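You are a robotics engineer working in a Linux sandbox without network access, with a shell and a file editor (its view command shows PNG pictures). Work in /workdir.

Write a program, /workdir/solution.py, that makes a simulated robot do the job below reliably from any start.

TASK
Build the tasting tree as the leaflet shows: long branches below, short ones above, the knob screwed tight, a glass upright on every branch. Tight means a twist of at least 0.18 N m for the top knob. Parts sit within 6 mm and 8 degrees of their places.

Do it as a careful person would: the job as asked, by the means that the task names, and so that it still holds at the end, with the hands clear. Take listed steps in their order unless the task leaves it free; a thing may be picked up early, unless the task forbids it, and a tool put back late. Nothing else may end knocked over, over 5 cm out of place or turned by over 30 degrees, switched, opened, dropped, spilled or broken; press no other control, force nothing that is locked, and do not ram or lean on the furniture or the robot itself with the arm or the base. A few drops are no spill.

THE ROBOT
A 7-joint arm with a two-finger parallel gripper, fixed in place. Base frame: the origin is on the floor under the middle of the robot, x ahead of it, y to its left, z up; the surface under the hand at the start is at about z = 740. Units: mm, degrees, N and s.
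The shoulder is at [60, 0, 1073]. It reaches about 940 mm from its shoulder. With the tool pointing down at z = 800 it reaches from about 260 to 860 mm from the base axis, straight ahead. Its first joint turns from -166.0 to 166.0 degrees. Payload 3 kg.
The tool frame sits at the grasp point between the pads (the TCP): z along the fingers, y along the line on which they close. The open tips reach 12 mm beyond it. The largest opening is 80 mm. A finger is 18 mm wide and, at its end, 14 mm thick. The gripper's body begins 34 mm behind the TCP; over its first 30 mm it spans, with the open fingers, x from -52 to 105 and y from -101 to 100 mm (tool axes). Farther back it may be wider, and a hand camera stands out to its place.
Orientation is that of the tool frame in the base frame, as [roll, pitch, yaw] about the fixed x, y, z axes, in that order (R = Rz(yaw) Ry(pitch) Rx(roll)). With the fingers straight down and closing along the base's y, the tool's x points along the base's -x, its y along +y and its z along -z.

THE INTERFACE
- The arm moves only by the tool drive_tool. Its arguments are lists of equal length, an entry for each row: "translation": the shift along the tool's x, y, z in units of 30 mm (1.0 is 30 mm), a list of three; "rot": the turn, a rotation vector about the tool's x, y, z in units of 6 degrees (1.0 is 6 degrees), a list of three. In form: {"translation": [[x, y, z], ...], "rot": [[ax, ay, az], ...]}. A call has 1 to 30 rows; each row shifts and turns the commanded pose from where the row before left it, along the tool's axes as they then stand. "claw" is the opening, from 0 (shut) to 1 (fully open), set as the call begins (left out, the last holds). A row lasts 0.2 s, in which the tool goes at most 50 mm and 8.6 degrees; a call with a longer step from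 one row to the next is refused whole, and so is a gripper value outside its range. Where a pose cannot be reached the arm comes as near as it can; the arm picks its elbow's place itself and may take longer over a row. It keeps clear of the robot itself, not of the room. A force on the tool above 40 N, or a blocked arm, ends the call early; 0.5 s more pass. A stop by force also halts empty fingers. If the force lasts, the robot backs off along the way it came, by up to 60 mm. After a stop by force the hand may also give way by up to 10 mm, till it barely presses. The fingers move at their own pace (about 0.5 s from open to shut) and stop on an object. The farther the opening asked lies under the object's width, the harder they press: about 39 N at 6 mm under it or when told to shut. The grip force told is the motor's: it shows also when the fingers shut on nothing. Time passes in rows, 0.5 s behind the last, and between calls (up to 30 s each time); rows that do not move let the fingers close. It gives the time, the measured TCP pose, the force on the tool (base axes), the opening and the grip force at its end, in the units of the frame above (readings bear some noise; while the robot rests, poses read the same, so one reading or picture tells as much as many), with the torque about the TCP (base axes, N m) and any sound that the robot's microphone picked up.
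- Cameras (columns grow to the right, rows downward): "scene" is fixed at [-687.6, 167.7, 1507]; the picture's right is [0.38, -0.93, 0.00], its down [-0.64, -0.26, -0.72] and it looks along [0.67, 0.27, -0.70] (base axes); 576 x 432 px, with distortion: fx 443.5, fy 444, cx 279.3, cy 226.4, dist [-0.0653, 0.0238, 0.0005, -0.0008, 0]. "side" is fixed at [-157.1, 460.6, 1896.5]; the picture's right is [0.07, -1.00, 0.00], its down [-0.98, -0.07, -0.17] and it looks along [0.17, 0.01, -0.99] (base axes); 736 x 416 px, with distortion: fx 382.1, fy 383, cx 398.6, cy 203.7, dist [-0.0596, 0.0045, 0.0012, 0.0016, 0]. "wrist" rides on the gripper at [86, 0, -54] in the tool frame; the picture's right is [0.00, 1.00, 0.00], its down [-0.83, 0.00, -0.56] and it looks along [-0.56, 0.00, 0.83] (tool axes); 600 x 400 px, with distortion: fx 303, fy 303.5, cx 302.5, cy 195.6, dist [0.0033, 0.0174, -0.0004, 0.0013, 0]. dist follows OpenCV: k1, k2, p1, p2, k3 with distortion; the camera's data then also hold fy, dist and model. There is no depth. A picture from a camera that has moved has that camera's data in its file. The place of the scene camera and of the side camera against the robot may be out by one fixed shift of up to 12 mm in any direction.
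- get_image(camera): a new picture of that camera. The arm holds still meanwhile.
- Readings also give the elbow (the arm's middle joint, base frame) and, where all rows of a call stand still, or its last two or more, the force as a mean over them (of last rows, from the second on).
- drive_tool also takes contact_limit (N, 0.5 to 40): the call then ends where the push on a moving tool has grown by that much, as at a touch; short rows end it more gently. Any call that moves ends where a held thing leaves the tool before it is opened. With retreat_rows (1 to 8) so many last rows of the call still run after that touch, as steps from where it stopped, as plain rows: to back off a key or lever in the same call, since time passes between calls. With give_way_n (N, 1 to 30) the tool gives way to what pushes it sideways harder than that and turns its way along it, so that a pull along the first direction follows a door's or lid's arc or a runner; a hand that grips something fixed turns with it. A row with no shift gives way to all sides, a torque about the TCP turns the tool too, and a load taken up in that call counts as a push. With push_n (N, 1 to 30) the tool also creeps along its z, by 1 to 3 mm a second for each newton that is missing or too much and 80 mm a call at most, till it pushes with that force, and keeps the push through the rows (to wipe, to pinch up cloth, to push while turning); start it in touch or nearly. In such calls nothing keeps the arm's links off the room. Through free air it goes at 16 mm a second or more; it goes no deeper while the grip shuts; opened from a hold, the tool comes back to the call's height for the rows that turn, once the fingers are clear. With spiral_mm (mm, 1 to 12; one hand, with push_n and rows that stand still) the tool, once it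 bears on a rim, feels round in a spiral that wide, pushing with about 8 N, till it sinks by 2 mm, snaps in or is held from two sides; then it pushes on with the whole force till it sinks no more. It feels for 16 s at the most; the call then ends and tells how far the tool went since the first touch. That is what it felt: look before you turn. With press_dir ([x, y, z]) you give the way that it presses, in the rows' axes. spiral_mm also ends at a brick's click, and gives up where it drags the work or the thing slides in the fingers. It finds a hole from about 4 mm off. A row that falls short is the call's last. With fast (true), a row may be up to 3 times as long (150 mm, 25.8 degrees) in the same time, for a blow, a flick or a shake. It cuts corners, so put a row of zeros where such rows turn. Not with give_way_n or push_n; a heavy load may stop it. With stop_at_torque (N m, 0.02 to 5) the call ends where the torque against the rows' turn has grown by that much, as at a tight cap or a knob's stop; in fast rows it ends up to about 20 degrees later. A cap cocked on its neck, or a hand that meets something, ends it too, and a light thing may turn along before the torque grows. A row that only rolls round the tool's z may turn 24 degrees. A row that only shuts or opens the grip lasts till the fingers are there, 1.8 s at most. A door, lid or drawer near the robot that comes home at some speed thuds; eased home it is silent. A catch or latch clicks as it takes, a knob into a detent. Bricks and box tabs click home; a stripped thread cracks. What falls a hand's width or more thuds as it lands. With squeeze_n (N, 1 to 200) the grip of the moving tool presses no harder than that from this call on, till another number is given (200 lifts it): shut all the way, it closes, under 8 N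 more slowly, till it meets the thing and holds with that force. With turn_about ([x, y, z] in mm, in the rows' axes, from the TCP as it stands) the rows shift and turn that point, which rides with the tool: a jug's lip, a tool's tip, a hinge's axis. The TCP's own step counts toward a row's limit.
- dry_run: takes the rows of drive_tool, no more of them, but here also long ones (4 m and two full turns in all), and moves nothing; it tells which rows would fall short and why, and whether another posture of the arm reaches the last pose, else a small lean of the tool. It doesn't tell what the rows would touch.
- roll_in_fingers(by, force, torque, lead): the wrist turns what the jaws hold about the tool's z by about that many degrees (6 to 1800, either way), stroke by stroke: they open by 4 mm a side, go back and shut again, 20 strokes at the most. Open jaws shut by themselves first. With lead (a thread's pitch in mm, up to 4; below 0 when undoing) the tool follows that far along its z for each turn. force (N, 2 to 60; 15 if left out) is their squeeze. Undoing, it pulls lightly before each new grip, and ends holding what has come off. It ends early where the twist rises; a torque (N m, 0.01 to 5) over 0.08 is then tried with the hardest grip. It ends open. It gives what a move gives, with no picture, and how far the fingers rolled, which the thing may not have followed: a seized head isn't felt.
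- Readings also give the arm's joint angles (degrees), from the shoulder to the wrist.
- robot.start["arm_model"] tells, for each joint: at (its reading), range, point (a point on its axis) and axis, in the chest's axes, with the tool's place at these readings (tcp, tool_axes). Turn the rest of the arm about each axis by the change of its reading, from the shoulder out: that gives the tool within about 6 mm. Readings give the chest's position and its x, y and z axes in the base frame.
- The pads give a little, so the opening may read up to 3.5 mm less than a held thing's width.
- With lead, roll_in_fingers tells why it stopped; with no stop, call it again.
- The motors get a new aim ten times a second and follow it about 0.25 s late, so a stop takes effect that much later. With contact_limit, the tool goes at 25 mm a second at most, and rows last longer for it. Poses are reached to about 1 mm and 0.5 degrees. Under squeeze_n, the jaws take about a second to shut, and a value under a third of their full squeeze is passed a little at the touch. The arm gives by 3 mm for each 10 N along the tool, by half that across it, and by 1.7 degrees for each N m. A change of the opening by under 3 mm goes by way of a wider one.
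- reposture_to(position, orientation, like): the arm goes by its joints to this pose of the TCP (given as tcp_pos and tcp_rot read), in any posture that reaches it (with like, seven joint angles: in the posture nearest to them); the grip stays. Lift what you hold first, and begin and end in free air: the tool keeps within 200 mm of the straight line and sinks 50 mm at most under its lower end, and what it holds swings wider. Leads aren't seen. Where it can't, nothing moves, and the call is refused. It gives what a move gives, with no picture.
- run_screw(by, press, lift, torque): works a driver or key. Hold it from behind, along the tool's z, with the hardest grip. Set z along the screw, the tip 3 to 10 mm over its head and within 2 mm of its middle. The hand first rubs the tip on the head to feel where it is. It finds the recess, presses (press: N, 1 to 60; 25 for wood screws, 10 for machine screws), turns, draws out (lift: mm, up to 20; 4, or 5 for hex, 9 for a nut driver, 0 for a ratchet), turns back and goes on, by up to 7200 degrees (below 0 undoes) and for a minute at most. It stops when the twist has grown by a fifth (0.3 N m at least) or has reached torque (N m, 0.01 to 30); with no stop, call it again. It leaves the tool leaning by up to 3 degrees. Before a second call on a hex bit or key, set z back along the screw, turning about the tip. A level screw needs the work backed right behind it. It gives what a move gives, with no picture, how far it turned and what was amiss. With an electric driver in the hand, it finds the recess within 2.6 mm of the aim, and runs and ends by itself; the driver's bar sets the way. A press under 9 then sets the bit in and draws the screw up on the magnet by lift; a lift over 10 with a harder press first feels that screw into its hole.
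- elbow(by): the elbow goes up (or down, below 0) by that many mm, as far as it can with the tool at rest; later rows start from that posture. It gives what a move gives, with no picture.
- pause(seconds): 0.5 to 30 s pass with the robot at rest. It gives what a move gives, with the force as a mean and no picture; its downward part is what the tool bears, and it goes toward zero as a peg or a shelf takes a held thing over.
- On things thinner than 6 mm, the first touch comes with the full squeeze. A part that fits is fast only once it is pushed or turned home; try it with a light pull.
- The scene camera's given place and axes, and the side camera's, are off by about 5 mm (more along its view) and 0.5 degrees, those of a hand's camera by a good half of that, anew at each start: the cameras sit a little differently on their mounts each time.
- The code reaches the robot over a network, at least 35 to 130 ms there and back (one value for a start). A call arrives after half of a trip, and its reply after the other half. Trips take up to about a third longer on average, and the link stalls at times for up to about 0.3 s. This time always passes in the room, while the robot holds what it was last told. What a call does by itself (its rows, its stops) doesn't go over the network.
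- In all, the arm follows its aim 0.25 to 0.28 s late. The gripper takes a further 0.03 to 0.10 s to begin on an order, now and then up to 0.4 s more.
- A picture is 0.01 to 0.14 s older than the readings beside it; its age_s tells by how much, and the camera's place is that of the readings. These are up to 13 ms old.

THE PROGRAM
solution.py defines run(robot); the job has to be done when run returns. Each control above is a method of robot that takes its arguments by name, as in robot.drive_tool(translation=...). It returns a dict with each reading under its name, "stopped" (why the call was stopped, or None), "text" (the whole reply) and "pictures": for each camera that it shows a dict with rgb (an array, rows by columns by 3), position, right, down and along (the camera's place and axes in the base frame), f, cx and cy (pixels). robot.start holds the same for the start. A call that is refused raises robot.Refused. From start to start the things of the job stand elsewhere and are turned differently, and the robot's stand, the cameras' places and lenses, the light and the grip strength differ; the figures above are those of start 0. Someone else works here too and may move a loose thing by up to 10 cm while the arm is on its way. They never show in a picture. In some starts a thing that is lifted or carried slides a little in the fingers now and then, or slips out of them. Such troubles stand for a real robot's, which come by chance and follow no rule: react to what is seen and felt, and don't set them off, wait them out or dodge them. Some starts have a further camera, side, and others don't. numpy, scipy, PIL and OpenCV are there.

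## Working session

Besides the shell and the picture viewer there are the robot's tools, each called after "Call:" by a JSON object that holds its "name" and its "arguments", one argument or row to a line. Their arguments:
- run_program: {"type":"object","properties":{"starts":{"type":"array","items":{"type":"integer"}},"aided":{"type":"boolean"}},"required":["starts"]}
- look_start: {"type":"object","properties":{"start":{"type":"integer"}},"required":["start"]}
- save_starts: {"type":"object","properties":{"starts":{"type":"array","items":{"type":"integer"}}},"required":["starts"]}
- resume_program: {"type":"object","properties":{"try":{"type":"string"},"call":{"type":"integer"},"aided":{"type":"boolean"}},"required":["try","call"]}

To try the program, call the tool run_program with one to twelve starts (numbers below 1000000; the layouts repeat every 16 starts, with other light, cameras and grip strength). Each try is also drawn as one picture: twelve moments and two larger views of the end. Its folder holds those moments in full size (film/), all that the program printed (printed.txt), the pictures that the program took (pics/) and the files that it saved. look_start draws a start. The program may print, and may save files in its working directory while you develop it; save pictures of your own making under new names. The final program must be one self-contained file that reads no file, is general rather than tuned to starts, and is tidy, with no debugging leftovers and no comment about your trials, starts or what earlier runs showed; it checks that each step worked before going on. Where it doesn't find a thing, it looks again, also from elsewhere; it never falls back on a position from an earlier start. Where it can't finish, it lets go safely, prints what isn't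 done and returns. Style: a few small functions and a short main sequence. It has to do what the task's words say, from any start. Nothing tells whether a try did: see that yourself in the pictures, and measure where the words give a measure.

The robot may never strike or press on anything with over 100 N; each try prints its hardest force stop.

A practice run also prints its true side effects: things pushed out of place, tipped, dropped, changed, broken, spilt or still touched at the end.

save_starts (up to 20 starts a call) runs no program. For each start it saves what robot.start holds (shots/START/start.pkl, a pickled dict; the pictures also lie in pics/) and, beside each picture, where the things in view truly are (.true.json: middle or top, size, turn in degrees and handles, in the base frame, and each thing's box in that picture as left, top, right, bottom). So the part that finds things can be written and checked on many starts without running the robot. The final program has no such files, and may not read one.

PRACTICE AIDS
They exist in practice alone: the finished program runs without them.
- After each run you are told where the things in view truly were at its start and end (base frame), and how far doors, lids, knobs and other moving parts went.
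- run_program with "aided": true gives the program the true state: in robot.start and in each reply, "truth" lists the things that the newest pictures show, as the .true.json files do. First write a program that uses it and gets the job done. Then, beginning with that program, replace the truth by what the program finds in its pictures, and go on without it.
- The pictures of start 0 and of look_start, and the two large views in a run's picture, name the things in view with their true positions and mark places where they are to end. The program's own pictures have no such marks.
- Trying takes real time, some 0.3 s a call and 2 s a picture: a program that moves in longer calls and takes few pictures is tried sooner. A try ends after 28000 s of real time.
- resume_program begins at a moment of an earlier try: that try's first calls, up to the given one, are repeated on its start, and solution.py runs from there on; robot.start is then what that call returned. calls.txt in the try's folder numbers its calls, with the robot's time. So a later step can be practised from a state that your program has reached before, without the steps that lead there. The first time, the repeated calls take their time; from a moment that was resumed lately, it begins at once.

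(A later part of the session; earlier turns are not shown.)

Call:
{"name": "run_program", "arguments": {
  "starts": [41,49,50,51,53,54,55,59]
}}

```text
start 41: the program ran to its end; ended at 1126 s after 434 calls; force stops 0; side effects: none; picture: runs/037_start41/film.png
truly, at the start (base frame, mm): tree foot middle [241.0, 567.0, 827.0], turned 72.0 degrees; trunk sleeve middle [83.0, 346.0, 775.0], turned -79.0 degrees; upper hub middle [62.0, 615.0, 752.0], turned 78.0 degrees; long branch middle [-230.0, 314.0, 755.0], turned 26.0 degrees; tasting glass middle [442.0, 371.0, 774.0], turned 0.0 degrees; long branch middle [-118.0, 401.0, 755.0], turned 84.0 degrees; tasting glass middle [376.0, 290.0, 774.0], turned 138.0 degrees; long branch middle [-247.0, 471.0, 755.0], turned 29.0 degrees; tasting glass middle [518.0, 379.0, 774.0], turned -10.0 degrees; long branch middle [-199.0, 594.0, 755.0], turned -82.0 degrees; tasting glass middle [615.0, 589.0, 774.0], turned 105.0 degrees; short branch middle [238.0, 360.0, 755.0], turned -49.0 degrees; tasting glass middle [484.0, 632.0, 774.0], turned -8.0 degrees; short branch middle [-15.0, 332.0, 755.0], turned 115.0 degrees; tasting glass middle [421.0, 489.0, 774.0], turned -66.0 degrees; short branch middle [-71.0, 712.0, 755.0], turned 8.0 degrees
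truly, at the end (base frame, mm): tree foot middle [241.0, 567.0, 827.0], turned 72.0 degrees; trunk sleeve middle [241.0, 567.0, 844.0], turned -96.0 degrees; upper hub middle [242.0, 567.0, 891.0], turned 117.0 degrees; long branch middle [264.0, 637.0, 804.0], turned 72.0 degrees; tasting glass middle [273.0, 669.0, 826.0], turned -153.0 degrees; long branch middle [311.0, 544.0, 804.0], turned -18.0 degrees; tasting glass middle [207.0, 635.0, 921.0], turned -180.0 degrees; long branch middle [171.0, 589.0, 804.0], turned 162.0 degrees; tasting glass middle [310.0, 603.0, 921.0], turned 17.0 degrees; long branch middle [219.0, 497.0, 804.0], turned -108.0 degrees; tasting glass middle [174.0, 531.0, 921.0], turned 148.0 degrees; short branch middle [269.0, 514.0, 899.0], turned -63.0 degrees; tasting glass middle [209.0, 465.0, 826.0], turned -57.0 degrees; short branch middle [189.0, 539.0, 899.0], turned -153.0 degrees; tasting glass middle [141.0, 600.0, 826.0], turned 66.0 degrees; short branch middle [214.0, 619.0, 899.0], turned 117.0 degrees
[-0.01  0.1  -0.06] w 51.1 g 18.7 [ 1.2   0.38 -0.32 -0.1  -0.1   0.2 ]  
   hyp 0 0.71 1.1
  inhand glass #98 [ 0.15  0.32  0.81  0.15 -0.18  0.  ] 0.71/101
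  refit foot #99 [-0.08  0.32  0.    0.    0.    0.25] 0.68/873
   hyp 0 0.72 0.2
  inhand glass #100 [-0.04  0.07  0.01  0.1   0.1  -0.  ] 0.72/101
  tree under the hand 0.68/954
pushed t 1033.5 F [-0.4 -0.1  1.6] w 51.1 g 19.2 [ 0.13 -0.1   1.27  0.23 -0.01 -0.04] row 13: the force on the tool changed b 
  refit glass #101 [ 1.28  0.12 -0.7   0.07  1.17  0.  ] 0.60/100
CK p17_392 call 392 t 1037.9 real 1358
  refit glass #102 [ 0.61 -0.29  0.    0.    0.    0.  ] 0.77/129
shut t 1051.5 F [ 0.26 -0.14 -0.01] w 50.5 g 18.6 [ 0.86  0.35  0.18  0.1  -0.1  -0.1 ]  
   hyp 0 0.64 0.5
  inhand glass #103 [ 0.31  0.07 -0.29  0.11 -0.11  0.  ] 0.64/102
  refit foot #104 [-0.12 -0.31  0.    0.    0.    0.28] 0.63/1360
   hyp 0 0.66 1.1
  inhand glass #105 [-0.59 -0.    0.51 -0.32  0.19 -0.  ] 0.66/105
  tree under the hand 0.55/1066
pushed t 1070.1 F [ 0.4 -0.5  1.8] w 50.5 g 18.7 [ 0.19  0.33  0.07 -0.27 -0.14 -0.01] row 13: the force on the tool changed b 
  refit glass #106 [ 1.5   0.29 -0.47  0.01  0.75  0.  ] 0.59/100
CK p18_409 call 409 t 1074.5 real 1408
  refit glass #107 [ 0.21 -1.32  0.    0.    0.    0.  ] 0.73/129
shut t 1086.6 F [ 0.04 -0.04  0.07] w 51.1 g 19.3 [-0.67 -0.34 -0.22 -0.1  -0.1   0.28]  
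   hyp 0 0.66 1.4
  inhand glass #108 [ 0.2  -0.33  0.54 -0.06 -0.63 -0.02] 0.66/113
  refit foot #109 [0.34 0.36 0.   0.   0.   0.33] 0.59/755
   hyp 0 0.69 0.5
  inhand glass #110 [-0.32 -0.01  0.23 -0.08  0.02 -0.03] 0.69/113
  tree under the hand 0.51/796
pushed t 1105.1 F [ 0.  -0.3  0. ] w 51.3 g 19.0 [ 0.5   0.45  0.45 -0.05  0.01 -0.42] row 12: the force on the tool changed b 
  refit glass #111 [-0.55 -0.56 -0.35 -0.06  1.15 -0.  ] 0.72/100
  refit foot #112 [ 0.07 -0.07  0.    0.    0.    0.16] 0.59/7891
  refit glass #113 [ 1.76 -0.32 -0.63 -0.09  0.37  0.  ] 0.75/216
  refit glass #114 [ 1.05  0.29 -0.99 -0.02  1.04 -0.  ] 0.71/245
  refit glass #115 [ 1.42 -0.29 -0.55  0.04  0.37  0.  ] 0.77/170
  refit glass #116 [ 2.42  0.69 -1.14  0.06  0.65  0.  ] 0.80/244
  refit glass #117 [ 0.29 -0.17 -0.46 -0.04  1.76  0.  ] 0.75/353
  refit glass #118 [-0.71 -0.62  0.52 -0.19  1.91  0.  ] 0.68/332
  refit glass #119 [-0.66  0.45 -0.08  0.24  1.08  0.  ] 0.75/363
  refit glass #120 [ 0.39  0.55  0.12 -0.09  1.5  -0.  ] 0.77/328
The tree is built, with the knob tight and a glass on every branch.

start 49: the program ran to its end; ended at 1926 s after 716 calls; force stops 0; side effects: none; picture: runs/037_start49/film.png
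truly, at the start (base frame, mm): tree foot middle [100.0, 546.0, 827.0], turned -104.0 degrees; trunk sleeve middle [103.0, 354.0, 775.0], turned 120.0 degrees; upper hub middle [201.0, 362.0, 752.0], turned 15.0 degrees; long branch middle [-193.0, 391.0, 755.0], turned -96.0 degrees; tasting glass middle [364.0, 541.0, 774.0], turned 174.0 degrees; long branch middle [-361.0, 495.0, 755.0], turned 53.0 degrees; tasting glass middle [631.0, 608.0, 774.0], turned 86.0 degrees; long branch middle [-203.0, 515.0, 755.0], turned 168.0 degrees; tasting glass middle [292.0, 383.0, 774.0], turned 171.0 degrees; long branch middle [-209.0, 698.0, 755.0], turned -84.0 degrees; tasting glass middle [556.0, 369.0, 774.0], turned 99.0 degrees; short branch middle [-2.0, 380.0, 755.0], turned -169.0 degrees; tasting glass middle [440.0, 338.0, 774.0], turned -43.0 degrees; short branch middle [-54.0, 466.0, 755.0], turned 176.0 degrees; tasting glass middle [493.0, 511.0, 774.0], turned 86.0 degrees; short branch middle [-68.0, 554.0, 755.0], turned -171.0 degrees
truly, at the end (base frame, mm): tree foot middle [100.0, 546.0, 827.0], turned -104.0 degrees; trunk sleeve middle [101.0, 546.0, 844.0], turned 100.0 degrees; upper hub middle [100.0, 546.0, 891.0], turned 121.0 degrees; long branch middle [29.0, 564.0, 804.0], turned 166.0 degrees; tasting glass middle [-2.0, 571.0, 826.0], turned -169.0 degrees; long branch middle [118.0, 618.0, 804.0], turned 76.0 degrees; tasting glass middle [167.0, 587.0, 921.0], turned 178.0 degrees; long branch middle [172.0, 529.0, 804.0], turned -14.0 degrees; tasting glass middle [205.0, 522.0, 826.0], turned -157.0 degrees; long branch middle [83.0, 475.0, 804.0], turned -104.0 degrees; tasting glass middle [60.0, 611.0, 921.0], turned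 145.0 degrees; short branch middle [151.0, 577.0, 899.0], turned 31.0 degrees; tasting glass middle [76.0, 444.0, 826.0], turned -57.0 degrees; short branch middle [131.0, 496.0, 899.0], turned -59.0 degrees; tasting glass middle [125.0, 649.0, 826.0], turned 148.0 degrees; short branch middle [70.0, 597.0, 899.0], turned 121.0 degrees
.    0.    0.04] 0.60/6398
  refit foot #162 [ 0.78 -0.05  0.    0.    0.   -0.05] 0.63/7831
  refit glass #163 [ 2.12  0.82  0.12 -0.02  0.61 -0.  ] 0.71/224
  refit glass #164 [-0.78 -0.15  0.72  0.    0.88  0.  ] 0.72/243
  refit glass #165 [ 0.54  0.41  0.17 -0.06 -0.08  0.  ] 0.73/243
  refit glass #166 [ 0.19  0.55  0.12 -0.05  0.14 -0.  ] 0.80/279
  refit glass #167 [ 0.94 -0.36  0.27  0.05  1.85 -0.  ] 0.74/340
  refit glass #168 [-1.34  0.28  0.27 -0.16  2.27  0.  ] 0.71/362
  refit glass #169 [-1.4   0.07  0.84 -0.02  0.25 -0.  ] 0.09/309
  refit glass #170 [ 0.86  1.24  0.74 -0.19  0.88 -0.  ] 0.75/353
  fallen glass #171 [-17.67 -23.4    3.48 -36.05  79.14  39.51] 0.74/435
['g']
CK p18_643 call 643 t 1703.9 real 2265
Setback: found no glass that can be brought to the tree.
  refit foot #172 [-0.57 -0.01  0.    0.    0.    0.07] 0.60/6384
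  refit foot #173 [ 0.6  -0.06  0.    0.    0.   -0.01] 0.63/7853
  refit glass #174 [ 2.24  0.69 -0.1  -0.    0.61 -0.  ] 0.71/227
  refit glass #175 [-0.78 -0.16  0.41  0.02  0.96 -0.  ] 0.72/245
  refit glass #176 [ 0.58  0.29  0.07 -0.1  -0.14  0.  ] 0.73/247
  refit glass #177 [ 0.27  0.47 -0.04 -0.05  0.15 -0.  ] 0.80/281
  refit glass #178 [ 0.96 -0.44  0.07 -0.01  1.85 -0.  ] 0.73/346
  refit glass #179 [-1.13  0.39  0.13 -0.11  2.16  0.  ] 0.72/366
  refit glass #180 [-1.66 -0.46  0.48  0.12  0.12 -0.  ] 0.08/309
  refit glass #181 [ 0.85  1.22  0.67 -0.11  0.93 -0.  ] 0.76/353
  fallen glass #182 [-17.99 -23.45   3.98 -36.    79.13  39.47] 0.72/437
['g']
CK p18_678 call 678 t 1810.5 real 2421
Setback: found no glass that can be brought to the tree.
  refit foot #183 [-0.55  0.17  0.    0.    0.    0.03] 0.59/6386
  refit foot #184 [ 0.58 -0.34  0.    0.    0.   -0.05] 0.63/7837
  refit glass #185 [ 1.99  0.78  0.2   0.02  0.67 -0.  ] 0.71/227
  refit glass #186 [-0.89 -0.2   0.69 -0.03  0.95 -0.  ] 0.72/247
  refit glass #187 [ 0.56  0.21  0.02 -0.11 -0.15  0.  ] 0.73/245
  refit glass #188 [ 0.1   0.54  0.15 -0.04  0.19 -0.  ] 0.80/281
  refit glass #189 [ 0.98 -0.42  0.24  0.03  1.78  0.  ] 0.73/344
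  refit glass #190 [-1.06  0.21  0.26 -0.23  1.99  0.  ] 0.71/365
  refit glass #191 [-1.46 -0.55  0.91 -0.03  0.1   0.  ] 0.08/314
  refit glass #192 [ 0.8   1.26  0.75 -0.14  0.89 -0.  ] 0.76/352
  fallen glass #193 [-21.19 -26.65   3.63 -36.07  79.14  39.53] 0.72/440
['g']
CK p18_713 call 713 t 1915.1 real 2567
Setback: found no glass that can be brought to the tree.
Not done: 1 x glass not in place.

start 50: the program ran to its end; ended at 3554 s after 877 calls; force stops 0; side effects: none; picture: runs/037_start50/film.png
truly, at the start (base frame, mm): tree foot middle [479.0, 417.0, 827.0], turned -136.0 degrees; trunk sleeve middle [319.0, 453.0, 775.0], turned 158.0 degrees; upper hub middle [352.0, 356.0, 752.0], turned 38.0 degrees; long branch middle [74.0, 587.0, 755.0], turned 11.0 degrees; tasting glass middle [501.0, 184.0, 774.0], turned 151.0 degrees; long branch middle [165.0, 651.0, 755.0], turned 129.0 degrees; tasting glass middle [562.0, 104.0, 774.0], turned 148.0 degrees; long branch middle [243.0, 691.0, 755.0], turned 131.0 degrees; tasting glass middle [815.0, 50.0, 774.0], turned -164.0 degrees; long branch middle [394.0, 789.0, 755.0], turned 104.0 degrees; tasting glass middle [552.0, 261.0, 774.0], turned -105.0 degrees; short branch middle [463.0, 637.0, 755.0], turned 79.0 degrees; tasting glass middle [721.0, 256.0, 774.0], turned 140.0 degrees; short branch middle [217.0, 481.0, 755.0], turned 118.0 degrees; tasting glass middle [684.0, 36.0, 774.0], turned -157.0 degrees; short branch middle [287.0, 546.0, 755.0], turned -50.0 degrees
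truly, at the end (base frame, mm): tree foot middle [479.0, 416.0, 827.0], turned -136.0 degrees; trunk sleeve middle [480.0, 416.0, 844.0], turned 143.0 degrees; upper hub middle [479.0, 416.0, 891.0], turned -1.0 degrees; long branch middle [532.0, 468.0, 807.0], turned 44.0 degrees; tasting glass middle [501.0, 184.0, 774.0], turned 151.0 degrees; long branch middle [427.0, 365.0, 805.0], turned -136.0 degrees; tasting glass middle [562.0, 104.0, 774.0], turned 148.0 degrees; long branch middle [531.0, 364.0, 805.0], turned -46.0 degrees; tasting glass middle [815.0, 50.0, 774.0], turned -164.0 degrees; long branch middle [428.0, 469.0, 805.0], turned 134.0 degrees; tasting glass middle [552.0, 261.0, 774.0], turned -105.0 degrees; short branch middle [479.0, 357.0, 899.0], turned -91.0 degrees; tasting glass middle [721.0, 256.0, 774.0], turned 140.0 degrees; short branch middle [538.0, 415.0, 899.0], turned -1.0 degrees; tasting glass middle [684.0, 36.0, 774.0], turned -157.0 degrees; short branch middle [420.0, 417.0, 899.0], turned 179.0 degrees
05 [-67.26  -5.28 -12.12  -3.06  -2.79  -1.84] 0.19/1014
  fallen long branch #106 [-36.52 -18.05 -56.63  31.58 -12.4   62.63] 0.12/1001
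  fallen long branch #107 [-34.   -30.1  -19.52  19.15 -36.61  42.3 ] 0.10/944
  fallen long branch #108 [-59.71  31.07 -15.15 -21.17  -3.25 -30.01] 0.20/1078
  fallen long branch #109 [-36.82 -15.86 -50.13  11.2   -8.82  44.38] 0.10/998
  fallen long branch #110 [-20.06 -15.7  -20.11  14.53 -36.79  43.87] 0.12/938
['g', 'g', 'g', 'g', 'g', 'g', 'g', 'g']
CK p10_690 call 690 t 2620.9 real 4825
Setback: found no short branch that can be brought to the tree.
  unwind [155. -10. -60. 122. -10.  64. -37.] 2660.1 [ 92.  -6.   1. 122.   0.  64. -45.] 2662.7
  refit foot #111 [-1.11 -1.2   0.    0.    0.   -0.26] 0.64/5542
  refit foot #112 [1.16 1.03 0.   0.   0.   0.2 ] 0.68/6064
  refit short branch #113 [ 2.01 -2.33 -0.1  -0.01  0.4  -5.  ] -0.02/761
  fallen long branch #114 [-55.9   34.47 -13.25 -19.35  -2.78 -31.67] 0.19/1064
  fallen long branch #115 [-35.99 -17.76 -53.41  32.31 -11.87  62.72] 0.12/1003
  fallen long branch #116 [-21.98 -18.02 -20.18  12.61 -29.03  44.35] 0.12/916
  fallen long branch #117 [-58.32  29.81 -12.54 -20.31  -2.62 -28.34] 0.20/1077
  fallen long branch #118 [-20.98 -17.43 -59.2   14.02 -36.53  43.51] 0.08/1064
  fallen long branch #119 [-20.44 -15.77 -16.63  11.04 -29.75  44.64] 0.12/944
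['g', 'g', 'g', 'g', 'g', 'g', 'g', 'g']
CK p10_782 call 782 t 3071.6 real 5842
Setback: found no short branch that can be brought to the tree.
  unwind [155. -11. -59. 122. -11.  64. -37.] 3110.8 [ 92.  -6.   2. 122.   0.  63. -45.] 3113.3
  refit foot #120 [-1.35 -0.93  0.    0.    0.   -0.13] 0.64/5527
  refit foot #121 [1.37 1.15 0.   0.   0.   0.19] 0.68/6063
  refit short branch #122 [ 3.96 -3.23 -0.52 -0.04  0.02 -5.12] -0.01/763
  fallen long branch #123 [-57.6   35.16 -11.92 -21.4   -0.97 -33.01] 0.19/1058
  fallen long branch #124 [-36.61 -16.46 -56.52  33.82 -15.2   62.3 ] 0.11/1016
  fallen long branch #125 [-45.05 -27.26 -41.09  30.37  -0.2   60.65] 0.13/860
  fallen long branch #126 [-62.52  32.25  -1.09   2.35  -1.34 -23.11] 0.21/999
  fallen long branch #127 [-27.83 -24.24 -46.51  12.85 -34.5   44.2 ] 0.08/1064
  fallen long branch #128 [-20.   -15.56 -18.84  10.94 -29.88  44.49] 0.13/947
['g', 'g', 'g', 'g', 'g', 'g', 'g', 'g']
CK p10_874 call 874 t 3519.3 real 6880
Setback: found no short branch that can be brought to the tree.
Not done: 1 x short branch not in place; 8 x glass not in place.

start 51: the program ran to its end; ended at 1408 s after 556 calls; force stops 0; side effects: none; picture: runs/037_start51/film.png
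truly, at the start (base frame, mm): tree foot middle [139.0, 613.0, 827.0], turned 161.0 degrees; trunk sleeve middle [217.0, 762.0, 775.0], turned 44.0 degrees; upper hub middle [-13.0, 512.0, 752.0], turned -7.0 degrees; long branch middle [-330.0, 419.0, 755.0], turned 174.0 degrees; tasting glass middle [282.0, 568.0, 774.0], turned 83.0 degrees; long branch middle [-259.0, 529.0, 755.0], turned 177.0 degrees; tasting glass middle [287.0, 482.0, 774.0], turned 1.0 degrees; long branch middle [-229.0, 600.0, 755.0], turned 176.0 degrees; tasting glass middle [382.0, 404.0, 774.0], turned 80.0 degrees; long branch middle [-199.0, 725.0, 755.0], turned -150.0 degrees; tasting glass middle [504.0, 492.0, 774.0], turned 169.0 degrees; short branch middle [-42.0, 420.0, 755.0], turned -6.0 degrees; tasting glass middle [359.0, 768.0, 774.0], turned 179.0 degrees; short branch middle [-86.0, 615.0, 755.0], turned 180.0 degrees; tasting glass middle [374.0, 551.0, 774.0], turned 13.0 degrees; short branch middle [154.0, 430.0, 755.0], turned 17.0 degrees
truly, at the end (base frame, mm): tree foot middle [139.0, 613.0, 827.0], turned 161.0 degrees; trunk sleeve middle [139.0, 614.0, 844.0], turned 65.0 degrees; upper hub middle [138.0, 614.0, 891.0], turned 116.0 degrees; long branch middle [69.0, 637.0, 804.0], turned 161.0 degrees; tasting glass middle [208.0, 649.0, 921.0], turned 110.0 degrees; long branch middle [162.0, 683.0, 804.0], turned 71.0 degrees; tasting glass middle [241.0, 580.0, 826.0], turned -17.0 degrees; long branch middle [208.0, 590.0, 804.0], turned -19.0 degrees; tasting glass middle [172.0, 544.0, 921.0], turned 103.0 degrees; long branch middle [115.0, 544.0, 804.0], turned -109.0 degrees; tasting glass middle [104.0, 684.0, 921.0], turned -164.0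 degrees; short branch middle [112.0, 666.0, 899.0], turned 116.0 degrees; tasting glass middle [172.0, 714.0, 826.0], turned -5.0 degrees; short branch middle [191.0, 640.0, 899.0], turned 26.0 degrees; tasting glass middle [103.0, 514.0, 826.0], turned -21.0 degrees; short branch middle [86.0, 588.0, 899.0], turned -154.0 degrees
r the hand 0.49/778
pushed t 1290.8 F [ 0.2 -0.5  0.6] w 51.3 g 21.0 [ 0.28  0.14 -0.03  0.44 -0.15 -0.25] row 12: the force on the tool changed b 
  refit glass #133 [ 0.09 -0.04 -0.95  0.01  1.27 -0.  ] 0.63/99
CK p18_505 call 505 t 1295.2 real 1659
  refit glass #134 [ 0.64 -0.41  0.    0.    0.    0.  ] 0.76/128
shut t 1308.3 F [0.05 0.21 0.04] w 48.5 g 20.9 [ 0.46  0.4  -0.13 -0.1  -0.2   0.2 ]  
Setback: a move was stopped: stopped in row 7: the held thing left the tool; the commanded pose is now the measured one.
  refit foot #135 [-0.64 -0.25  0.    0.    0.   -0.18] 0.59/5856
  refit foot #136 [0.73 0.26 0.   0.   0.   0.08] 0.62/7764
  refit glass #137 [ 1.67  0.51 -0.72  0.02  0.68 -0.  ] 0.72/302
  refit glass #138 [ 0.23  0.36  0.7  -0.06  0.49 -0.  ] 0.77/265
  refit glass #139 [ 1.67  0.47  0.72 -0.04 -0.27  0.  ] 0.73/180
  refit glass #140 [ 1.16 -1.02  0.97 -0.02  0.13 -0.  ] 0.80/250
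  refit glass #141 [-0.62 -0.51 -0.53  0.03  0.21  0.  ] 0.15/320
  refit glass #142 [ 0.57 -0.46 -0.14 -0.07  1.72 -0.  ] 0.71/375
  refit glass #143 [-0.23  0.81 -0.86  0.32  1.54  0.  ] 0.76/316
  refit glass #144 [ 0.16 -0.92 -0.3   0.01  1.7  -0.  ] 0.75/380
['g']
CK p18_530 call 530 t 1344.3 real 1724
  refit glass #145 [ 0.14 -0.85  0.    0.    0.    0.  ] 0.76/129
shut t 1366.2 F [-0.27 -0.07  1.55] w 49.3 g 21.0 [ 0.98 -0.6   1.87  0.1   0.2   0.1 ]  
   hyp 0 0.63 1.1
  inhand glass #146 [ 0.59 -0.11  0.5  -0.13 -0.58  0.  ] 0.63/93
  refit foot #147 [-0.52  0.2   0.    0.    0.   -0.11] 0.58/1453
   hyp 0 0.77 1.0
  inhand glass #148 [-0.85  0.31  0.27  0.21  0.42 -0.  ] 0.77/92
  tree under the hand 0.58/1039
pushed t 1387.0 F [0.3 0.3 1.6] w 48.9 g 20.8 [ 0.01  0.34  0.89  0.04  0.08 -0.04] row 13: the force on the tool changed b 
  refit glass #149 [ 1.87 -0.33  0.37 -0.16  1.52 -0.  ] 0.68/100
  refit foot #150 [-0.05 -0.1   0.    0.    0.    0.05] 0.60/7844
  refit glass #151 [ 1.87  0.41 -0.48  0.07  0.39  0.  ] 0.72/228
  refit glass #152 [ 0.08  0.36  0.86 -0.08  0.47 -0.  ] 0.78/236
  refit glass #153 [ 1.5   0.53  1.13 -0.01 -0.22  0.  ] 0.73/184
  refit glass #154 [ 1.21 -1.05  1.06 -0.03  0.02 -0.  ] 0.79/253
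  refit glass #155 [ 1.13  0.28 -0.2  -0.04  1.93 -0.  ] 0.76/341
  refit glass #156 [ 0.25 -0.36 -0.08 -0.01  1.97 -0.  ] 0.70/374
  refit glass #157 [-0.52  0.68 -0.61  0.19  1.59  0.  ] 0.75/313
  refit glass #158 [ 0.22 -1.08 -0.11 -0.12  1.59 -0.  ] 0.75/368
The tree is built, with the knob tight and a glass on every branch.

start 53: the program ran to its end; ended at 1687 s after 658 calls; force stops 0; side effects: none; picture: runs/037_start53/film.png
truly, at the start (base frame, mm): tree foot middle [151.0, 635.0, 827.0], turned 87.0 degrees; trunk sleeve middle [173.0, 743.0, 775.0], turned 0.0 degrees; upper hub middle [409.0, 723.0, 752.0], turned 12.0 degrees; long branch middle [-201.0, 478.0, 755.0], turned -174.0 degrees; tasting glass middle [275.0, 540.0, 774.0], turned 1.0 degrees; long branch middle [-167.0, 563.0, 755.0], turned 170.0 degrees; tasting glass middle [281.0, 706.0, 774.0], turned -117.0 degrees; long branch middle [-192.0, 657.0, 755.0], turned -170.0 degrees; tasting glass middle [491.0, 498.0, 774.0], turned -6.0 degrees; long branch middle [51.0, 476.0, 755.0], turned -83.0 degrees; tasting glass middle [366.0, 531.0, 774.0], turned 69.0 degrees; short branch middle [-34.0, 624.0, 755.0], turned 45.0 degrees; tasting glass middle [378.0, 453.0, 774.0], turned -100.0 degrees; short branch middle [87.0, 774.0, 755.0], turned 10.0 degrees; tasting glass middle [463.0, 609.0, 774.0], turned -86.0 degrees; short branch middle [160.0, 469.0, 755.0], turned -136.0 degrees
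truly, at the end (base frame, mm): tree foot middle [151.0, 635.0, 827.0], turned 87.0 degrees; trunk sleeve middle [151.0, 635.0, 844.0], turned -5.0 degrees; upper hub middle [151.0, 635.0, 891.0], turned -48.0 degrees; long branch middle [154.0, 709.0, 804.0], turned 87.0 degrees; tasting glass middle [146.0, 529.0, 826.0], turned -30.0 degrees; long branch middle [148.0, 562.0, 804.0], turned -93.0 degrees; tasting glass middle [256.0, 631.0, 826.0], turned -134.0 degrees; long branch middle [224.0, 632.0, 804.0], turned -3.0 degrees; tasting glass middle [203.0, 578.0, 921.0], turned 52.0 degrees; long branch middle [78.0, 639.0, 804.0], turned 177.0 degrees; tasting glass middle [46.0, 639.0, 826.0], turned 141.0 degrees; short branch middle [191.0, 592.0, 899.0], turned -48.0 degrees; tasting glass middle [155.0, 741.0, 826.0], turned 62.0 degrees; short branch middle [112.0, 679.0, 899.0], turned 132.0 degrees; tasting glass middle [100.0, 692.0, 921.0], turned -58.0 degrees; short branch middle [195.0, 675.0, 899.0], turned 42.0 degrees
fallen glass #148 [  35.23  -12.9     4.22 -114.45   13.74  124.85] 0.75/422
['g', 'g']
Moving a glass to a free spot.
  refit glass #149 [-0.  0.  0. -0.  0. -0.] 0.71/128
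shut t 1564.5 F [-0.09 -0.08  0.13] w 47.6 g 18.1 [-0.85 -0.45  0.42  0.09  0.09 -0.02]  
   hyp 0 0.74 3.4
  inhand glass #150 [-2.99 -0.3  -0.73 -0.07  1.66  0.23] 0.74/65
set down t 1585.7 F [-0.6  0.1 -1.3] w 47.8 g 17.3 [ 1.02  0.18 -0.7   0.1  -0.02 -0.28] row 8: the force on the tool changed by 
  refit glass #151 [2.4  1.02 0.   0.   0.   0.  ] 0.72/128
CK p17_615 call 615 t 1590.2 real 2040
  refit glass #152 [ 0.04 -0.19  0.    0.    0.    0.  ] 0.78/128
shut t 1608.3 F [0.14 0.04 0.06] w 50.4 g 17.8 [ 0.01  0.08 -0.08 -0.2  -0.1  -0.2 ]  
   hyp 0 0.71 1.2
  inhand glass #153 [ 0.57  0.1   0.68  0.25 -0.36 -0.  ] 0.71/108
  refit foot #154 [-0.32 -0.06  0.    0.    0.    0.03] 0.60/1297
   hyp 0 0.75 0.7
  inhand glass #155 [ 0.47  0.22 -0.34  0.16 -0.08 -0.  ] 0.75/109
  tree under the hand 0.60/1010
pushed t 1626.8 F [ 0.  -0.6  0.8] w 50.4 g 17.9 [ 0.02  1.2   0.43  0.16  0.04 -0.04] row 14: the force on the tool changed b 
  refit glass #156 [-0.11 -0.62 -0.66 -0.    0.86 -0.  ] 0.75/100
CK p18_633 call 633 t 1631.3 real 2097
  refit glass #157 [1.23 0.28 0.   0.   0.   0.  ] 0.79/128
shut t 1644.7 F [-0.12  0.11  0.06] w 51.2 g 18.1 [ 0.57  0.5  -0.18 -0.2   0.   -0.1 ]  
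   hyp 0 0.64 1.2
  inhand glass #158 [ 0.59 -0.45  0.66  0.12 -0.28 -0.  ] 0.64/112
  refit foot #159 [-0.1  -0.26  0.    0.    0.    0.05] 0.63/1344
   hyp 0 0.67 1.0
  inhand glass #160 [-0.8   0.15 -0.28 -0.18  0.38  0.  ] 0.67/112
  tree under the hand 0.58/966
pushed t 1664.7 F [0.6 0.5 1.1] w 51.2 g 17.5 [-0.48 -0.23  1.84  0.07  0.06  0.22] row 13: the force on the tool changed b 
  refit glass #161 [-0.32  0.98  0.55  0.25  1.36 -0.  ] 0.62/100
  refit foot #162 [-0.12  0.03  0.    0.    0.   -0.06] 0.64/7905
  refit glass #163 [-1.01  0.68  0.22  0.04  0.98  0.  ] 0.75/237
  refit glass #164 [ 0.84  0.8  -0.49 -0.01  0.73 -0.  ] 0.74/253
  refit glass #165 [ 0.43  0.5   1.37 -0.07 -0.32  0.  ] 0.75/191
  refit glass #166 [ 1.35 -0.01 -0.13 -0.04  0.06  0.  ] 0.77/235
  refit glass #167 [-0.87  0.08  1.41  0.03  1.7  -0.  ] 0.70/370
  refit glass #168 [-0.88 -0.11 -0.16 -0.05  1.69 -0.  ] 0.76/327
  refit glass #169 [-1.07  0.18  0.09  0.12  1.57 -0.  ] 0.77/364
  refit glass #170 [ 0.65 -0.82  0.46 -0.14  1.44  0.  ] 0.77/312
The tree is built, with the knob tight and a glass on every branch.

start 54: the program ran to its end; ended at 1231 s after 494 calls; force stops 0; side effects: none; picture: runs/037_start54/film.png
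truly, at the start (base frame, mm): tree foot middle [100.0, 503.0, 827.0], turned 0.0 degrees; trunk sleeve middle [112.0, 363.0, 775.0], turned -108.0 degrees; upper hub middle [362.0, 301.0, 752.0], turned -134.0 degrees; long branch middle [-239.0, 340.0, 755.0], turned -163.0 degrees; tasting glass middle [443.0, 667.0, 774.0], turned -119.0 degrees; long branch middle [-197.0, 429.0, 755.0], turned 172.0 degrees; tasting glass middle [194.0, 639.0, 774.0], turned -18.0 degrees; long branch middle [-277.0, 512.0, 755.0], turned -174.0 degrees; tasting glass middle [247.0, 490.0, 774.0], turned -146.0 degrees; long branch middle [-248.0, 602.0, 755.0], turned -180.0 degrees; tasting glass middle [498.0, 506.0, 774.0], turned -50.0 degrees; short branch middle [-41.0, 335.0, 755.0], turned -103.0 degrees; tasting glass middle [578.0, 355.0, 774.0], turned 17.0 degrees; short branch middle [-140.0, 536.0, 755.0], turned 77.0 degrees; tasting glass middle [375.0, 522.0, 774.0], turned 1.0 degrees; short branch middle [-228.0, 717.0, 755.0], turned -176.0 degrees
truly, at the end (base frame, mm): tree foot middle [100.0, 503.0, 827.0], turned 0.0 degrees; trunk sleeve middle [100.0, 503.0, 844.0], turned -112.0 degrees; upper hub middle [100.0, 503.0, 891.0], turned -135.0 degrees; long branch middle [27.0, 503.0, 804.0], turned 180.0 degrees; tasting glass middle [46.0, 557.0, 921.0], turned -88.0 degrees; long branch middle [173.0, 503.0, 804.0], turned 0.0 degrees; tasting glass middle [-5.0, 504.0, 826.0], turned 57.0 degrees; long branch middle [100.0, 576.0, 804.0], turned 90.0 degrees; tasting glass middle [155.0, 556.0, 921.0], turned -160.0 degrees; long branch middle [100.0, 430.0, 804.0], turned -90.0 degrees; tasting glass middle [155.0, 448.0, 921.0], turned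 -10.0 degrees; short branch middle [142.0, 544.0, 899.0], turned 45.0 degrees; tasting glass middle [46.0, 449.0, 921.0], turned 92.0 degrees; short branch middle [58.0, 461.0, 899.0], turned -135.0 degrees; tasting glass middle [99.0, 397.0, 826.0], turned -15.0 degrees; short branch middle [59.0, 545.0, 899.0], turned 135.0 degrees
114 [ 0.37  0.03  0.29 -0.07 -0.2  -0.  ] 0.71/100
  refit foot #115 [-0.   -0.43  0.    0.    0.    0.36] 0.64/1585
   hyp 0 0.75 0.5
  inhand glass #116 [-0.34 -0.3   0.01 -0.08  0.04  0.  ] 0.75/100
  tree under the hand 0.69/888
pushed t 1133.4 F [-0.1  0.   1.1] w 48.7 g 18.1 [-0.27  0.12  3.01 -0.08  0.08 -0.24] row 10: the force on the tool changed b 
pushed t 1134.6 F [0.2 0.9 2.2] w 48.7 g 18.8 [-0.17  0.42  2.71 -0.18 -0.02 -0.24] row 4: the force on the tool changed by 
  refit glass #117 [0.48 0.24 2.09 0.09 1.12 0.  ] 0.75/102
CK p17_451 call 451 t 1139.0 real 1522
  refit glass #118 [0.67 0.15 0.   0.   0.   0.  ] 0.80/129
shut t 1152.6 F [0.   0.33 0.08] w 49.0 g 19.2 [ 0.49  0.93 -0.13 -0.2  -0.    0.2 ]  
   hyp 0 0.74 0.6
  inhand glass #119 [ 0.33 -0.42  0.04 -0.11 -0.21 -0.  ] 0.74/101
  refit foot #120 [ 0.08 -0.01  0.    0.    0.   -0.3 ] 0.69/955
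   hyp 0 0.75 0.9
  inhand glass #121 [-0.81  0.26  0.07  0.02  0.27  0.  ] 0.75/103
  tree under the hand 0.60/1013
pushed t 1173.2 F [ 0.2  0.2 -0.2] w 49.0 g 19.0 [ 0.32  0.4   1.43  0.07 -0.12  0.22] row 12: the force on the tool changed b 
  refit glass #122 [ 0.99 -0.69  0.19  0.01  0.43  0.  ] 0.72/100
CK p18_469 call 469 t 1177.6 real 1566
  refit glass #123 [0.54 0.01 0.   0.   0.   0.  ] 0.81/129
shut t 1191.2 F [-0.11 -0.04  0.03] w 51.1 g 18.5 [-0.07 -1.5   0.47  0.1   0.    0.1 ]  
   hyp 0 0.68 1.3
  inhand glass #124 [ 0.7  -0.76  0.62 -0.37 -0.13  0.  ] 0.68/111
  refit foot #125 [-0.1   0.    0.    0.    0.    0.34] 0.66/1000
   hyp 0 0.76 0.5
  inhand glass #126 [-0.28  0.4  -0.1   0.16  0.08 -0.  ] 0.76/110
  tree under the hand 0.52/1050
pushed t 1209.4 F [-0.6  0.8  0.5] w 51.1 g 19.3 [ 0.13  0.26  2.   -0.07 -0.17 -0.09] row 12: the force on the tool changed b 
  refit glass #127 [ 1.4   0.09  0.17 -0.06  0.52  0.  ] 0.66/100
  refit foot #128 [-0.08  0.06  0.    0.    0.    0.06] 0.61/7856
  refit glass #129 [1.04 0.07 0.29 0.02 0.48 0.  ] 0.77/229
  refit glass #130 [-0.14 -0.58 -0.18 -0.01  1.08  0.  ] 0.79/249
  refit glass #131 [ 0.17 -0.86 -0.06  0.02  0.26  0.  ] 0.77/187
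  refit glass #132 [ 0.55 -0.36 -0.36  0.03  0.55  0.  ] 0.82/251
  refit glass #133 [ 0.09 -0.46  1.53  0.07  1.06 -0.  ] 0.75/361
  refit glass #134 [-0.12 -0.08  1.86  0.02  1.4   0.  ] 0.75/331
  refit glass #135 [-0.63  0.28  1.15  0.14  1.16  0.  ] 0.76/363
  refit glass #136 [-0.11  0.1   2.27 -0.03  1.54  0.  ] 0.77/316
The tree is built, with the knob tight and a glass on every branch.

start 55: the program ran to its end; ended at 1140 s after 461 calls; force stops 0; side effects: none; picture: runs/037_start55/film.png
truly, at the start (base frame, mm): tree foot middle [256.0, 616.0, 827.0], turned -103.0 degrees; trunk sleeve middle [87.0, 495.0, 775.0], turned 23.0 degrees; upper hub middle [111.0, 420.0, 752.0], turned 103.0 degrees; long branch middle [-127.0, 416.0, 755.0], turned -73.0 degrees; tasting glass middle [374.0, 460.0, 774.0], turned -171.0 degrees; long branch middle [-120.0, 550.0, 755.0], turned -9.0 degrees; tasting glass middle [394.0, 568.0, 774.0], turned -13.0 degrees; long branch middle [-233.0, 725.0, 755.0], turned -174.0 degrees; tasting glass middle [628.0, 521.0, 774.0], turned 30.0 degrees; long branch middle [-196.0, 631.0, 755.0], turned -171.0 degrees; tasting glass middle [514.0, 727.0, 774.0], turned 98.0 degrees; short branch middle [6.0, 361.0, 755.0], turned 37.0 degrees; tasting glass middle [479.0, 367.0, 774.0], turned -124.0 degrees; short branch middle [-9.0, 452.0, 755.0], turned 177.0 degrees; tasting glass middle [510.0, 540.0, 774.0], turned -154.0 degrees; short branch middle [80.0, 605.0, 755.0], turned -112.0 degrees
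truly, at the end (base frame, mm): tree foot middle [256.0, 616.0, 827.0], turned -103.0 degrees; trunk sleeve middle [257.0, 616.0, 844.0], turned 9.0 degrees; upper hub middle [257.0, 616.0, 891.0], turned 122.0 degrees; long branch middle [328.0, 600.0, 804.0], turned -13.0 degrees; tasting glass middle [360.0, 592.0, 826.0], turned -110.0 degrees; long branch middle [273.0, 688.0, 804.0], turned 77.0 degrees; tasting glass middle [217.0, 683.0, 921.0], turned 5.0 degrees; long branch middle [185.0, 633.0, 804.0], turned 167.0 degrees; tasting glass middle [322.0, 656.0, 921.0], turned 32.0 degrees; long branch middle [240.0, 545.0, 804.0], turned -103.0 degrees; tasting glass middle [297.0, 550.0, 921.0], turned -21.0 degrees; short branch middle [226.0, 666.0, 899.0], turned 122.0 degrees; tasting glass middle [281.0, 721.0, 826.0], turned 42.0 degrees; short branch middle [307.0, 647.0, 899.0], turned 32.0 degrees; tasting glass middle [232.0, 513.0, 826.0], turned 178.0 degrees; short branch middle [288.0, 566.0, 899.0], turned -58.0 degrees
26.0 F [-0.08 -0.01  0.12] w 50.5 g 18.6 [ 0.89 -0.27 -0.91  0.    0.   -0.1 ]  
   hyp 0 0.63 1.1
  inhand glass #102 [-0.18  0.9   0.13  0.25 -0.23 -0.  ] 0.63/107
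  refit foot #103 [-0.08 -0.84  0.    0.    0.   -0.25] 0.65/945
   hyp 0 0.7 1.9
  inhand glass #104 [ 0.9   0.19 -1.08  0.22  0.24 -0.  ] 0.70/106
  tree under the hand 0.68/945
pushed t 1046.5 F [ 0.5 -0.5  2. ] w 50.5 g 18.4 [ 0.64  0.69 -0.48 -0.23 -0.29  0.06] row 13: the force on the tool changed b 
  refit glass #105 [ 1.79 -0.65 -0.31  0.08  1.   -0.  ] 0.58/100
CK p17_419 call 419 t 1050.9 real 1415
  refit glass #106 [1.22 0.88 0.   0.   0.   0.  ] 0.79/128
shut t 1064.1 F [0.16 0.17 0.03] w 50.9 g 18.3 [-0.22  0.98  0.39 -0.1   0.1  -0.1 ]  
   hyp 0 0.65 1.0
  inhand glass #107 [ 0.58 -0.55  0.23 -0.52 -0.13  0.  ] 0.65/110
  refit foot #108 [ 0.21  0.03  0.    0.    0.   -0.01] 0.64/1388
   hyp 0 0.69 0.5
  inhand glass #109 [-0.15 -0.33 -0.09 -0.18  0.26  0.  ] 0.69/109
  tree under the hand 0.54/1044
pushed t 1082.8 F [-0.4  0.2  1.3] w 50.9 g 18.3 [-0.61 -0.21 -0.2  -0.11 -0.12 -0.03] row 13: the force on the tool changed b 
  refit glass #110 [ 0.51 -0.1  -1.18  0.06  1.23  0.  ] 0.65/99
CK p18_436 call 436 t 1087.2 real 1462
  refit glass #111 [1.91 0.5  0.   0.   0.   0.  ] 0.79/128
shut t 1100.1 F [-0.02  0.22 -0.11] w 51.1 g 18.4 [-0.96 -1.04 -1.41 -0.2   0.1  -0.1 ]  
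   hyp 0 0.64 0.8
  inhand glass #112 [ 0.24  0.16  0.33 -0.11 -0.34 -0.  ] 0.64/125
  refit foot #113 [ 0.18 -0.35  0.    0.    0.   -0.12] 0.58/1444
   hyp 0 0.74 0.6
  inhand glass #114 [ 0.54 -0.21 -0.07 -0.13 -0.12  0.  ] 0.74/125
  tree under the hand 0.62/1104
pushed t 1119.7 F [-0.3 -0.5  0.4] w 51.1 g 17.8 [ 0.29  0.51  0.84 -0.34  0.19 -0.01] row 13: the force on the tool changed b 
  refit glass #115 [ 0.17  0.51  0.54  0.    0.01 -0.  ] 0.69/100
  refit foot #116 [ 0.09 -0.1   0.    0.    0.   -0.05] 0.62/7895
  refit glass #117 [ 0.96 -0.43  0.05 -0.01  0.77  0.  ] 0.73/230
  refit glass #118 [ 1.05  0.15 -0.52  0.04  1.33 -0.  ] 0.71/252
  refit glass #119 [ 0.37 -0.6  -0.44  0.01  0.56  0.  ] 0.77/184
  refit glass #120 [ 0.93 -0.53  0.16  0.03  0.07  0.  ] 0.78/247
  refit glass #121 [-0.95  0.03  0.05  0.37  2.16  0.  ] 0.76/372
  refit glass #122 [ 0.44 -0.66  0.66  0.1   1.48 -0.  ] 0.72/323
  refit glass #123 [-0.5   0.95  1.56  0.13 -0.01 -0.  ] 0.75/364
  refit glass #124 [ 0.62 -0.38  1.15 -0.13  0.14  0.  ] 0.75/308
The tree is built, with the knob tight and a glass on every branch.

start 59: the program ran to its end; ended at 1233 s after 469 calls; force stops 0; side effects: none; picture: runs/037_start59/film.png
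truly, at the start (base frame, mm): tree foot middle [481.0, 320.0, 827.0], turned -45.0 degrees; trunk sleeve middle [595.0, 191.0, 775.0], turned 175.0 degrees; upper hub middle [408.0, 187.0, 752.0], turned -29.0 degrees; long branch middle [60.0, 506.0, 755.0], turned -38.0 degrees; tasting glass middle [330.0, 233.0, 774.0], turned -176.0 degrees; long branch middle [129.0, 566.0, 755.0], turned 115.0 degrees; tasting glass middle [734.0, 133.0, 774.0], turned -64.0 degrees; long branch middle [272.0, 579.0, 755.0], turned 140.0 degrees; tasting glass middle [858.0, -110.0, 774.0], turned 159.0 degrees; long branch middle [312.0, 716.0, 755.0], turned -140.0 degrees; tasting glass middle [875.0, 96.0, 774.0], turned -159.0 degrees; short branch middle [271.0, 310.0, 755.0], turned 130.0 degrees; tasting glass middle [562.0, 7.0, 774.0], turned -70.0 degrees; short branch middle [299.0, 447.0, 755.0], turned 134.0 degrees; tasting glass middle [771.0, -78.0, 774.0], turned -130.0 degrees; short branch middle [395.0, 459.0, 755.0], turned 147.0 degrees
truly, at the end (base frame, mm): tree foot middle [481.0, 320.0, 827.0], turned -45.0 degrees; trunk sleeve middle [481.0, 321.0, 844.0], turned 170.0 degrees; upper hub middle [481.0, 320.0, 891.0], turned 0.0 degrees; long branch middle [429.0, 372.0, 804.0], turned 135.0 degrees; tasting glass middle [407.0, 394.0, 826.0], turned 169.0 degrees; long branch middle [429.0, 268.0, 804.0], turned -135.0 degrees; tasting glass middle [555.0, 396.0, 826.0], turned -79.0 degrees; long branch middle [532.0, 268.0, 804.0], turned -45.0 degrees; tasting glass middle [559.0, 319.0, 921.0], turned -141.0 degrees; long branch middle [533.0, 372.0, 804.0], turned 45.0 degrees; tasting glass middle [480.0, 244.0, 921.0], turned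 -115.0 degrees; short branch middle [540.0, 320.0, 899.0], turned 0.0 degrees; tasting glass middle [405.0, 245.0, 826.0], turned -70.0 degrees; short branch middle [422.0, 321.0, 899.0], turned 180.0 degrees; tasting glass middle [405.0, 320.0, 921.0], turned -70.0 degrees; short branch middle [481.0, 261.0, 899.0], turned -90.0 degrees
F [ 0.04 -0.24 -0.01] w 51.0 g 16.7 [-0.41 -0.1  -0.2  -0.03  0.   -0.09]  
   hyp 0 0.7 1.3
  inhand glass #106 [ 1.01 -0.55  0.22 -0.03 -0.73 -0.01] 0.70/112
  refit foot #107 [ 0.79 -0.59  0.    0.    0.    0.01] 0.62/1387
   hyp 0 0.71 0.8
  inhand glass #108 [-0.73 -0.1   0.27 -0.1   0.09 -0.03] 0.71/114
  tree under the hand 0.65/1109
pushed t 1134.0 F [-0.7  0.   1. ] w 51.0 g 16.2 [-0.17  0.33  1.26 -0.4  -0.01 -0.16] row 12: the force on the tool changed b 
  refit glass #109 [ 0.53 -0.53  1.17 -0.02  0.09  0.  ] 0.70/100
CK p17_427 call 427 t 1138.5 real 1455
  refit glass #110 [-0.16  0.15  0.    0.    0.    0.  ] 0.82/128
shut t 1152.4 F [-0.01  0.15 -0.01] w 51.2 g 16.4 [-0.1  -0.94  0.9   0.    0.1  -0.1 ]  
   hyp 0 0.68 2.0
  inhand glass #111 [ 1.06 -0.16  1.22  0.36 -0.27 -0.  ] 0.68/111
  refit foot #112 [ 0.25  0.06  0.    0.    0.   -0.11] 0.61/1379
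   hyp 0 0.76 1.3
  inhand glass #113 [-1.    0.12 -0.53 -0.21  0.23 -0.  ] 0.76/110
  tree under the hand 0.59/1042
pushed t 1172.3 F [ 0.2 -0.2  0.5] w 51.2 g 16.3 [ 0.64 -0.29 -0.2   0.32 -0.21  0.3 ] row 13: the force on the tool changed b 
  refit glass #114 [-1.06  0.2  -0.71  0.05  1.54  0.  ] 0.74/99
CK p18_444 call 444 t 1176.8 real 1501
  refit glass #115 [ 0.25 -0.48  0.    0.    0.    0.  ] 0.78/129
shut t 1191.3 F [-0.14 -0.02  0.21] w 48.9 g 15.9 [ 0.16 -0.04 -0.8  -0.02 -0.1  -0.1 ]  
   hyp 0 0.69 0.9
  inhand glass #116 [ 0.67  0.59 -0.04  0.22 -0.3   0.04] 0.69/104
  refit foot #117 [ 0.08 -0.61  0.    0.    0.    0.16] 0.66/678
   hyp 0 0.7 1.0
  inhand glass #118 [-0.33  0.07  0.42  0.31 -0.11  0.05] 0.70/107
  tree under the hand 0.57/890
pushed t 1210.8 F [0.4 0.3 1.6] w 48.9 g 16.5 [ 0.58 -0.01  1.58  0.04  0.    0.05] row 11: the force on the tool changed b 
  refit glass #119 [ 2.21 -0.42  0.16 -0.12  0.26  0.  ] 0.66/100
  refit foot #120 [ 0.24 -0.1   0.    0.    0.    0.03] 0.62/7937
  refit glass #121 [ 1.77  0.54  0.02  0.01  0.69 -0.  ] 0.75/240
  refit glass #122 [ 1.36  1.36 -0.43 -0.02  0.48 -0.  ] 0.74/265
  refit glass #123 [-0.26  0.22 -0.88  0.    0.34  0.  ] 0.76/195
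  refit glass #124 [1.56 0.34 0.06 0.08 0.23 0.  ] 0.80/247
  refit glass #125 [ 0.97 -0.67  1.27 -0.12  0.8  -0.  ] 0.70/369
  refit glass #126 [-0.88  0.25  0.18 -0.1   1.69  0.  ] 0.76/325
  refit glass #127 [-0.01 -0.08 -0.43  0.02  1.07  0.  ] 0.79/370
  refit glass #128 [-0.58 -0.78  1.01  0.02  0.46 -0.  ] 0.77/310
The tree is built, with the knob tight and a glass on every branch.
```

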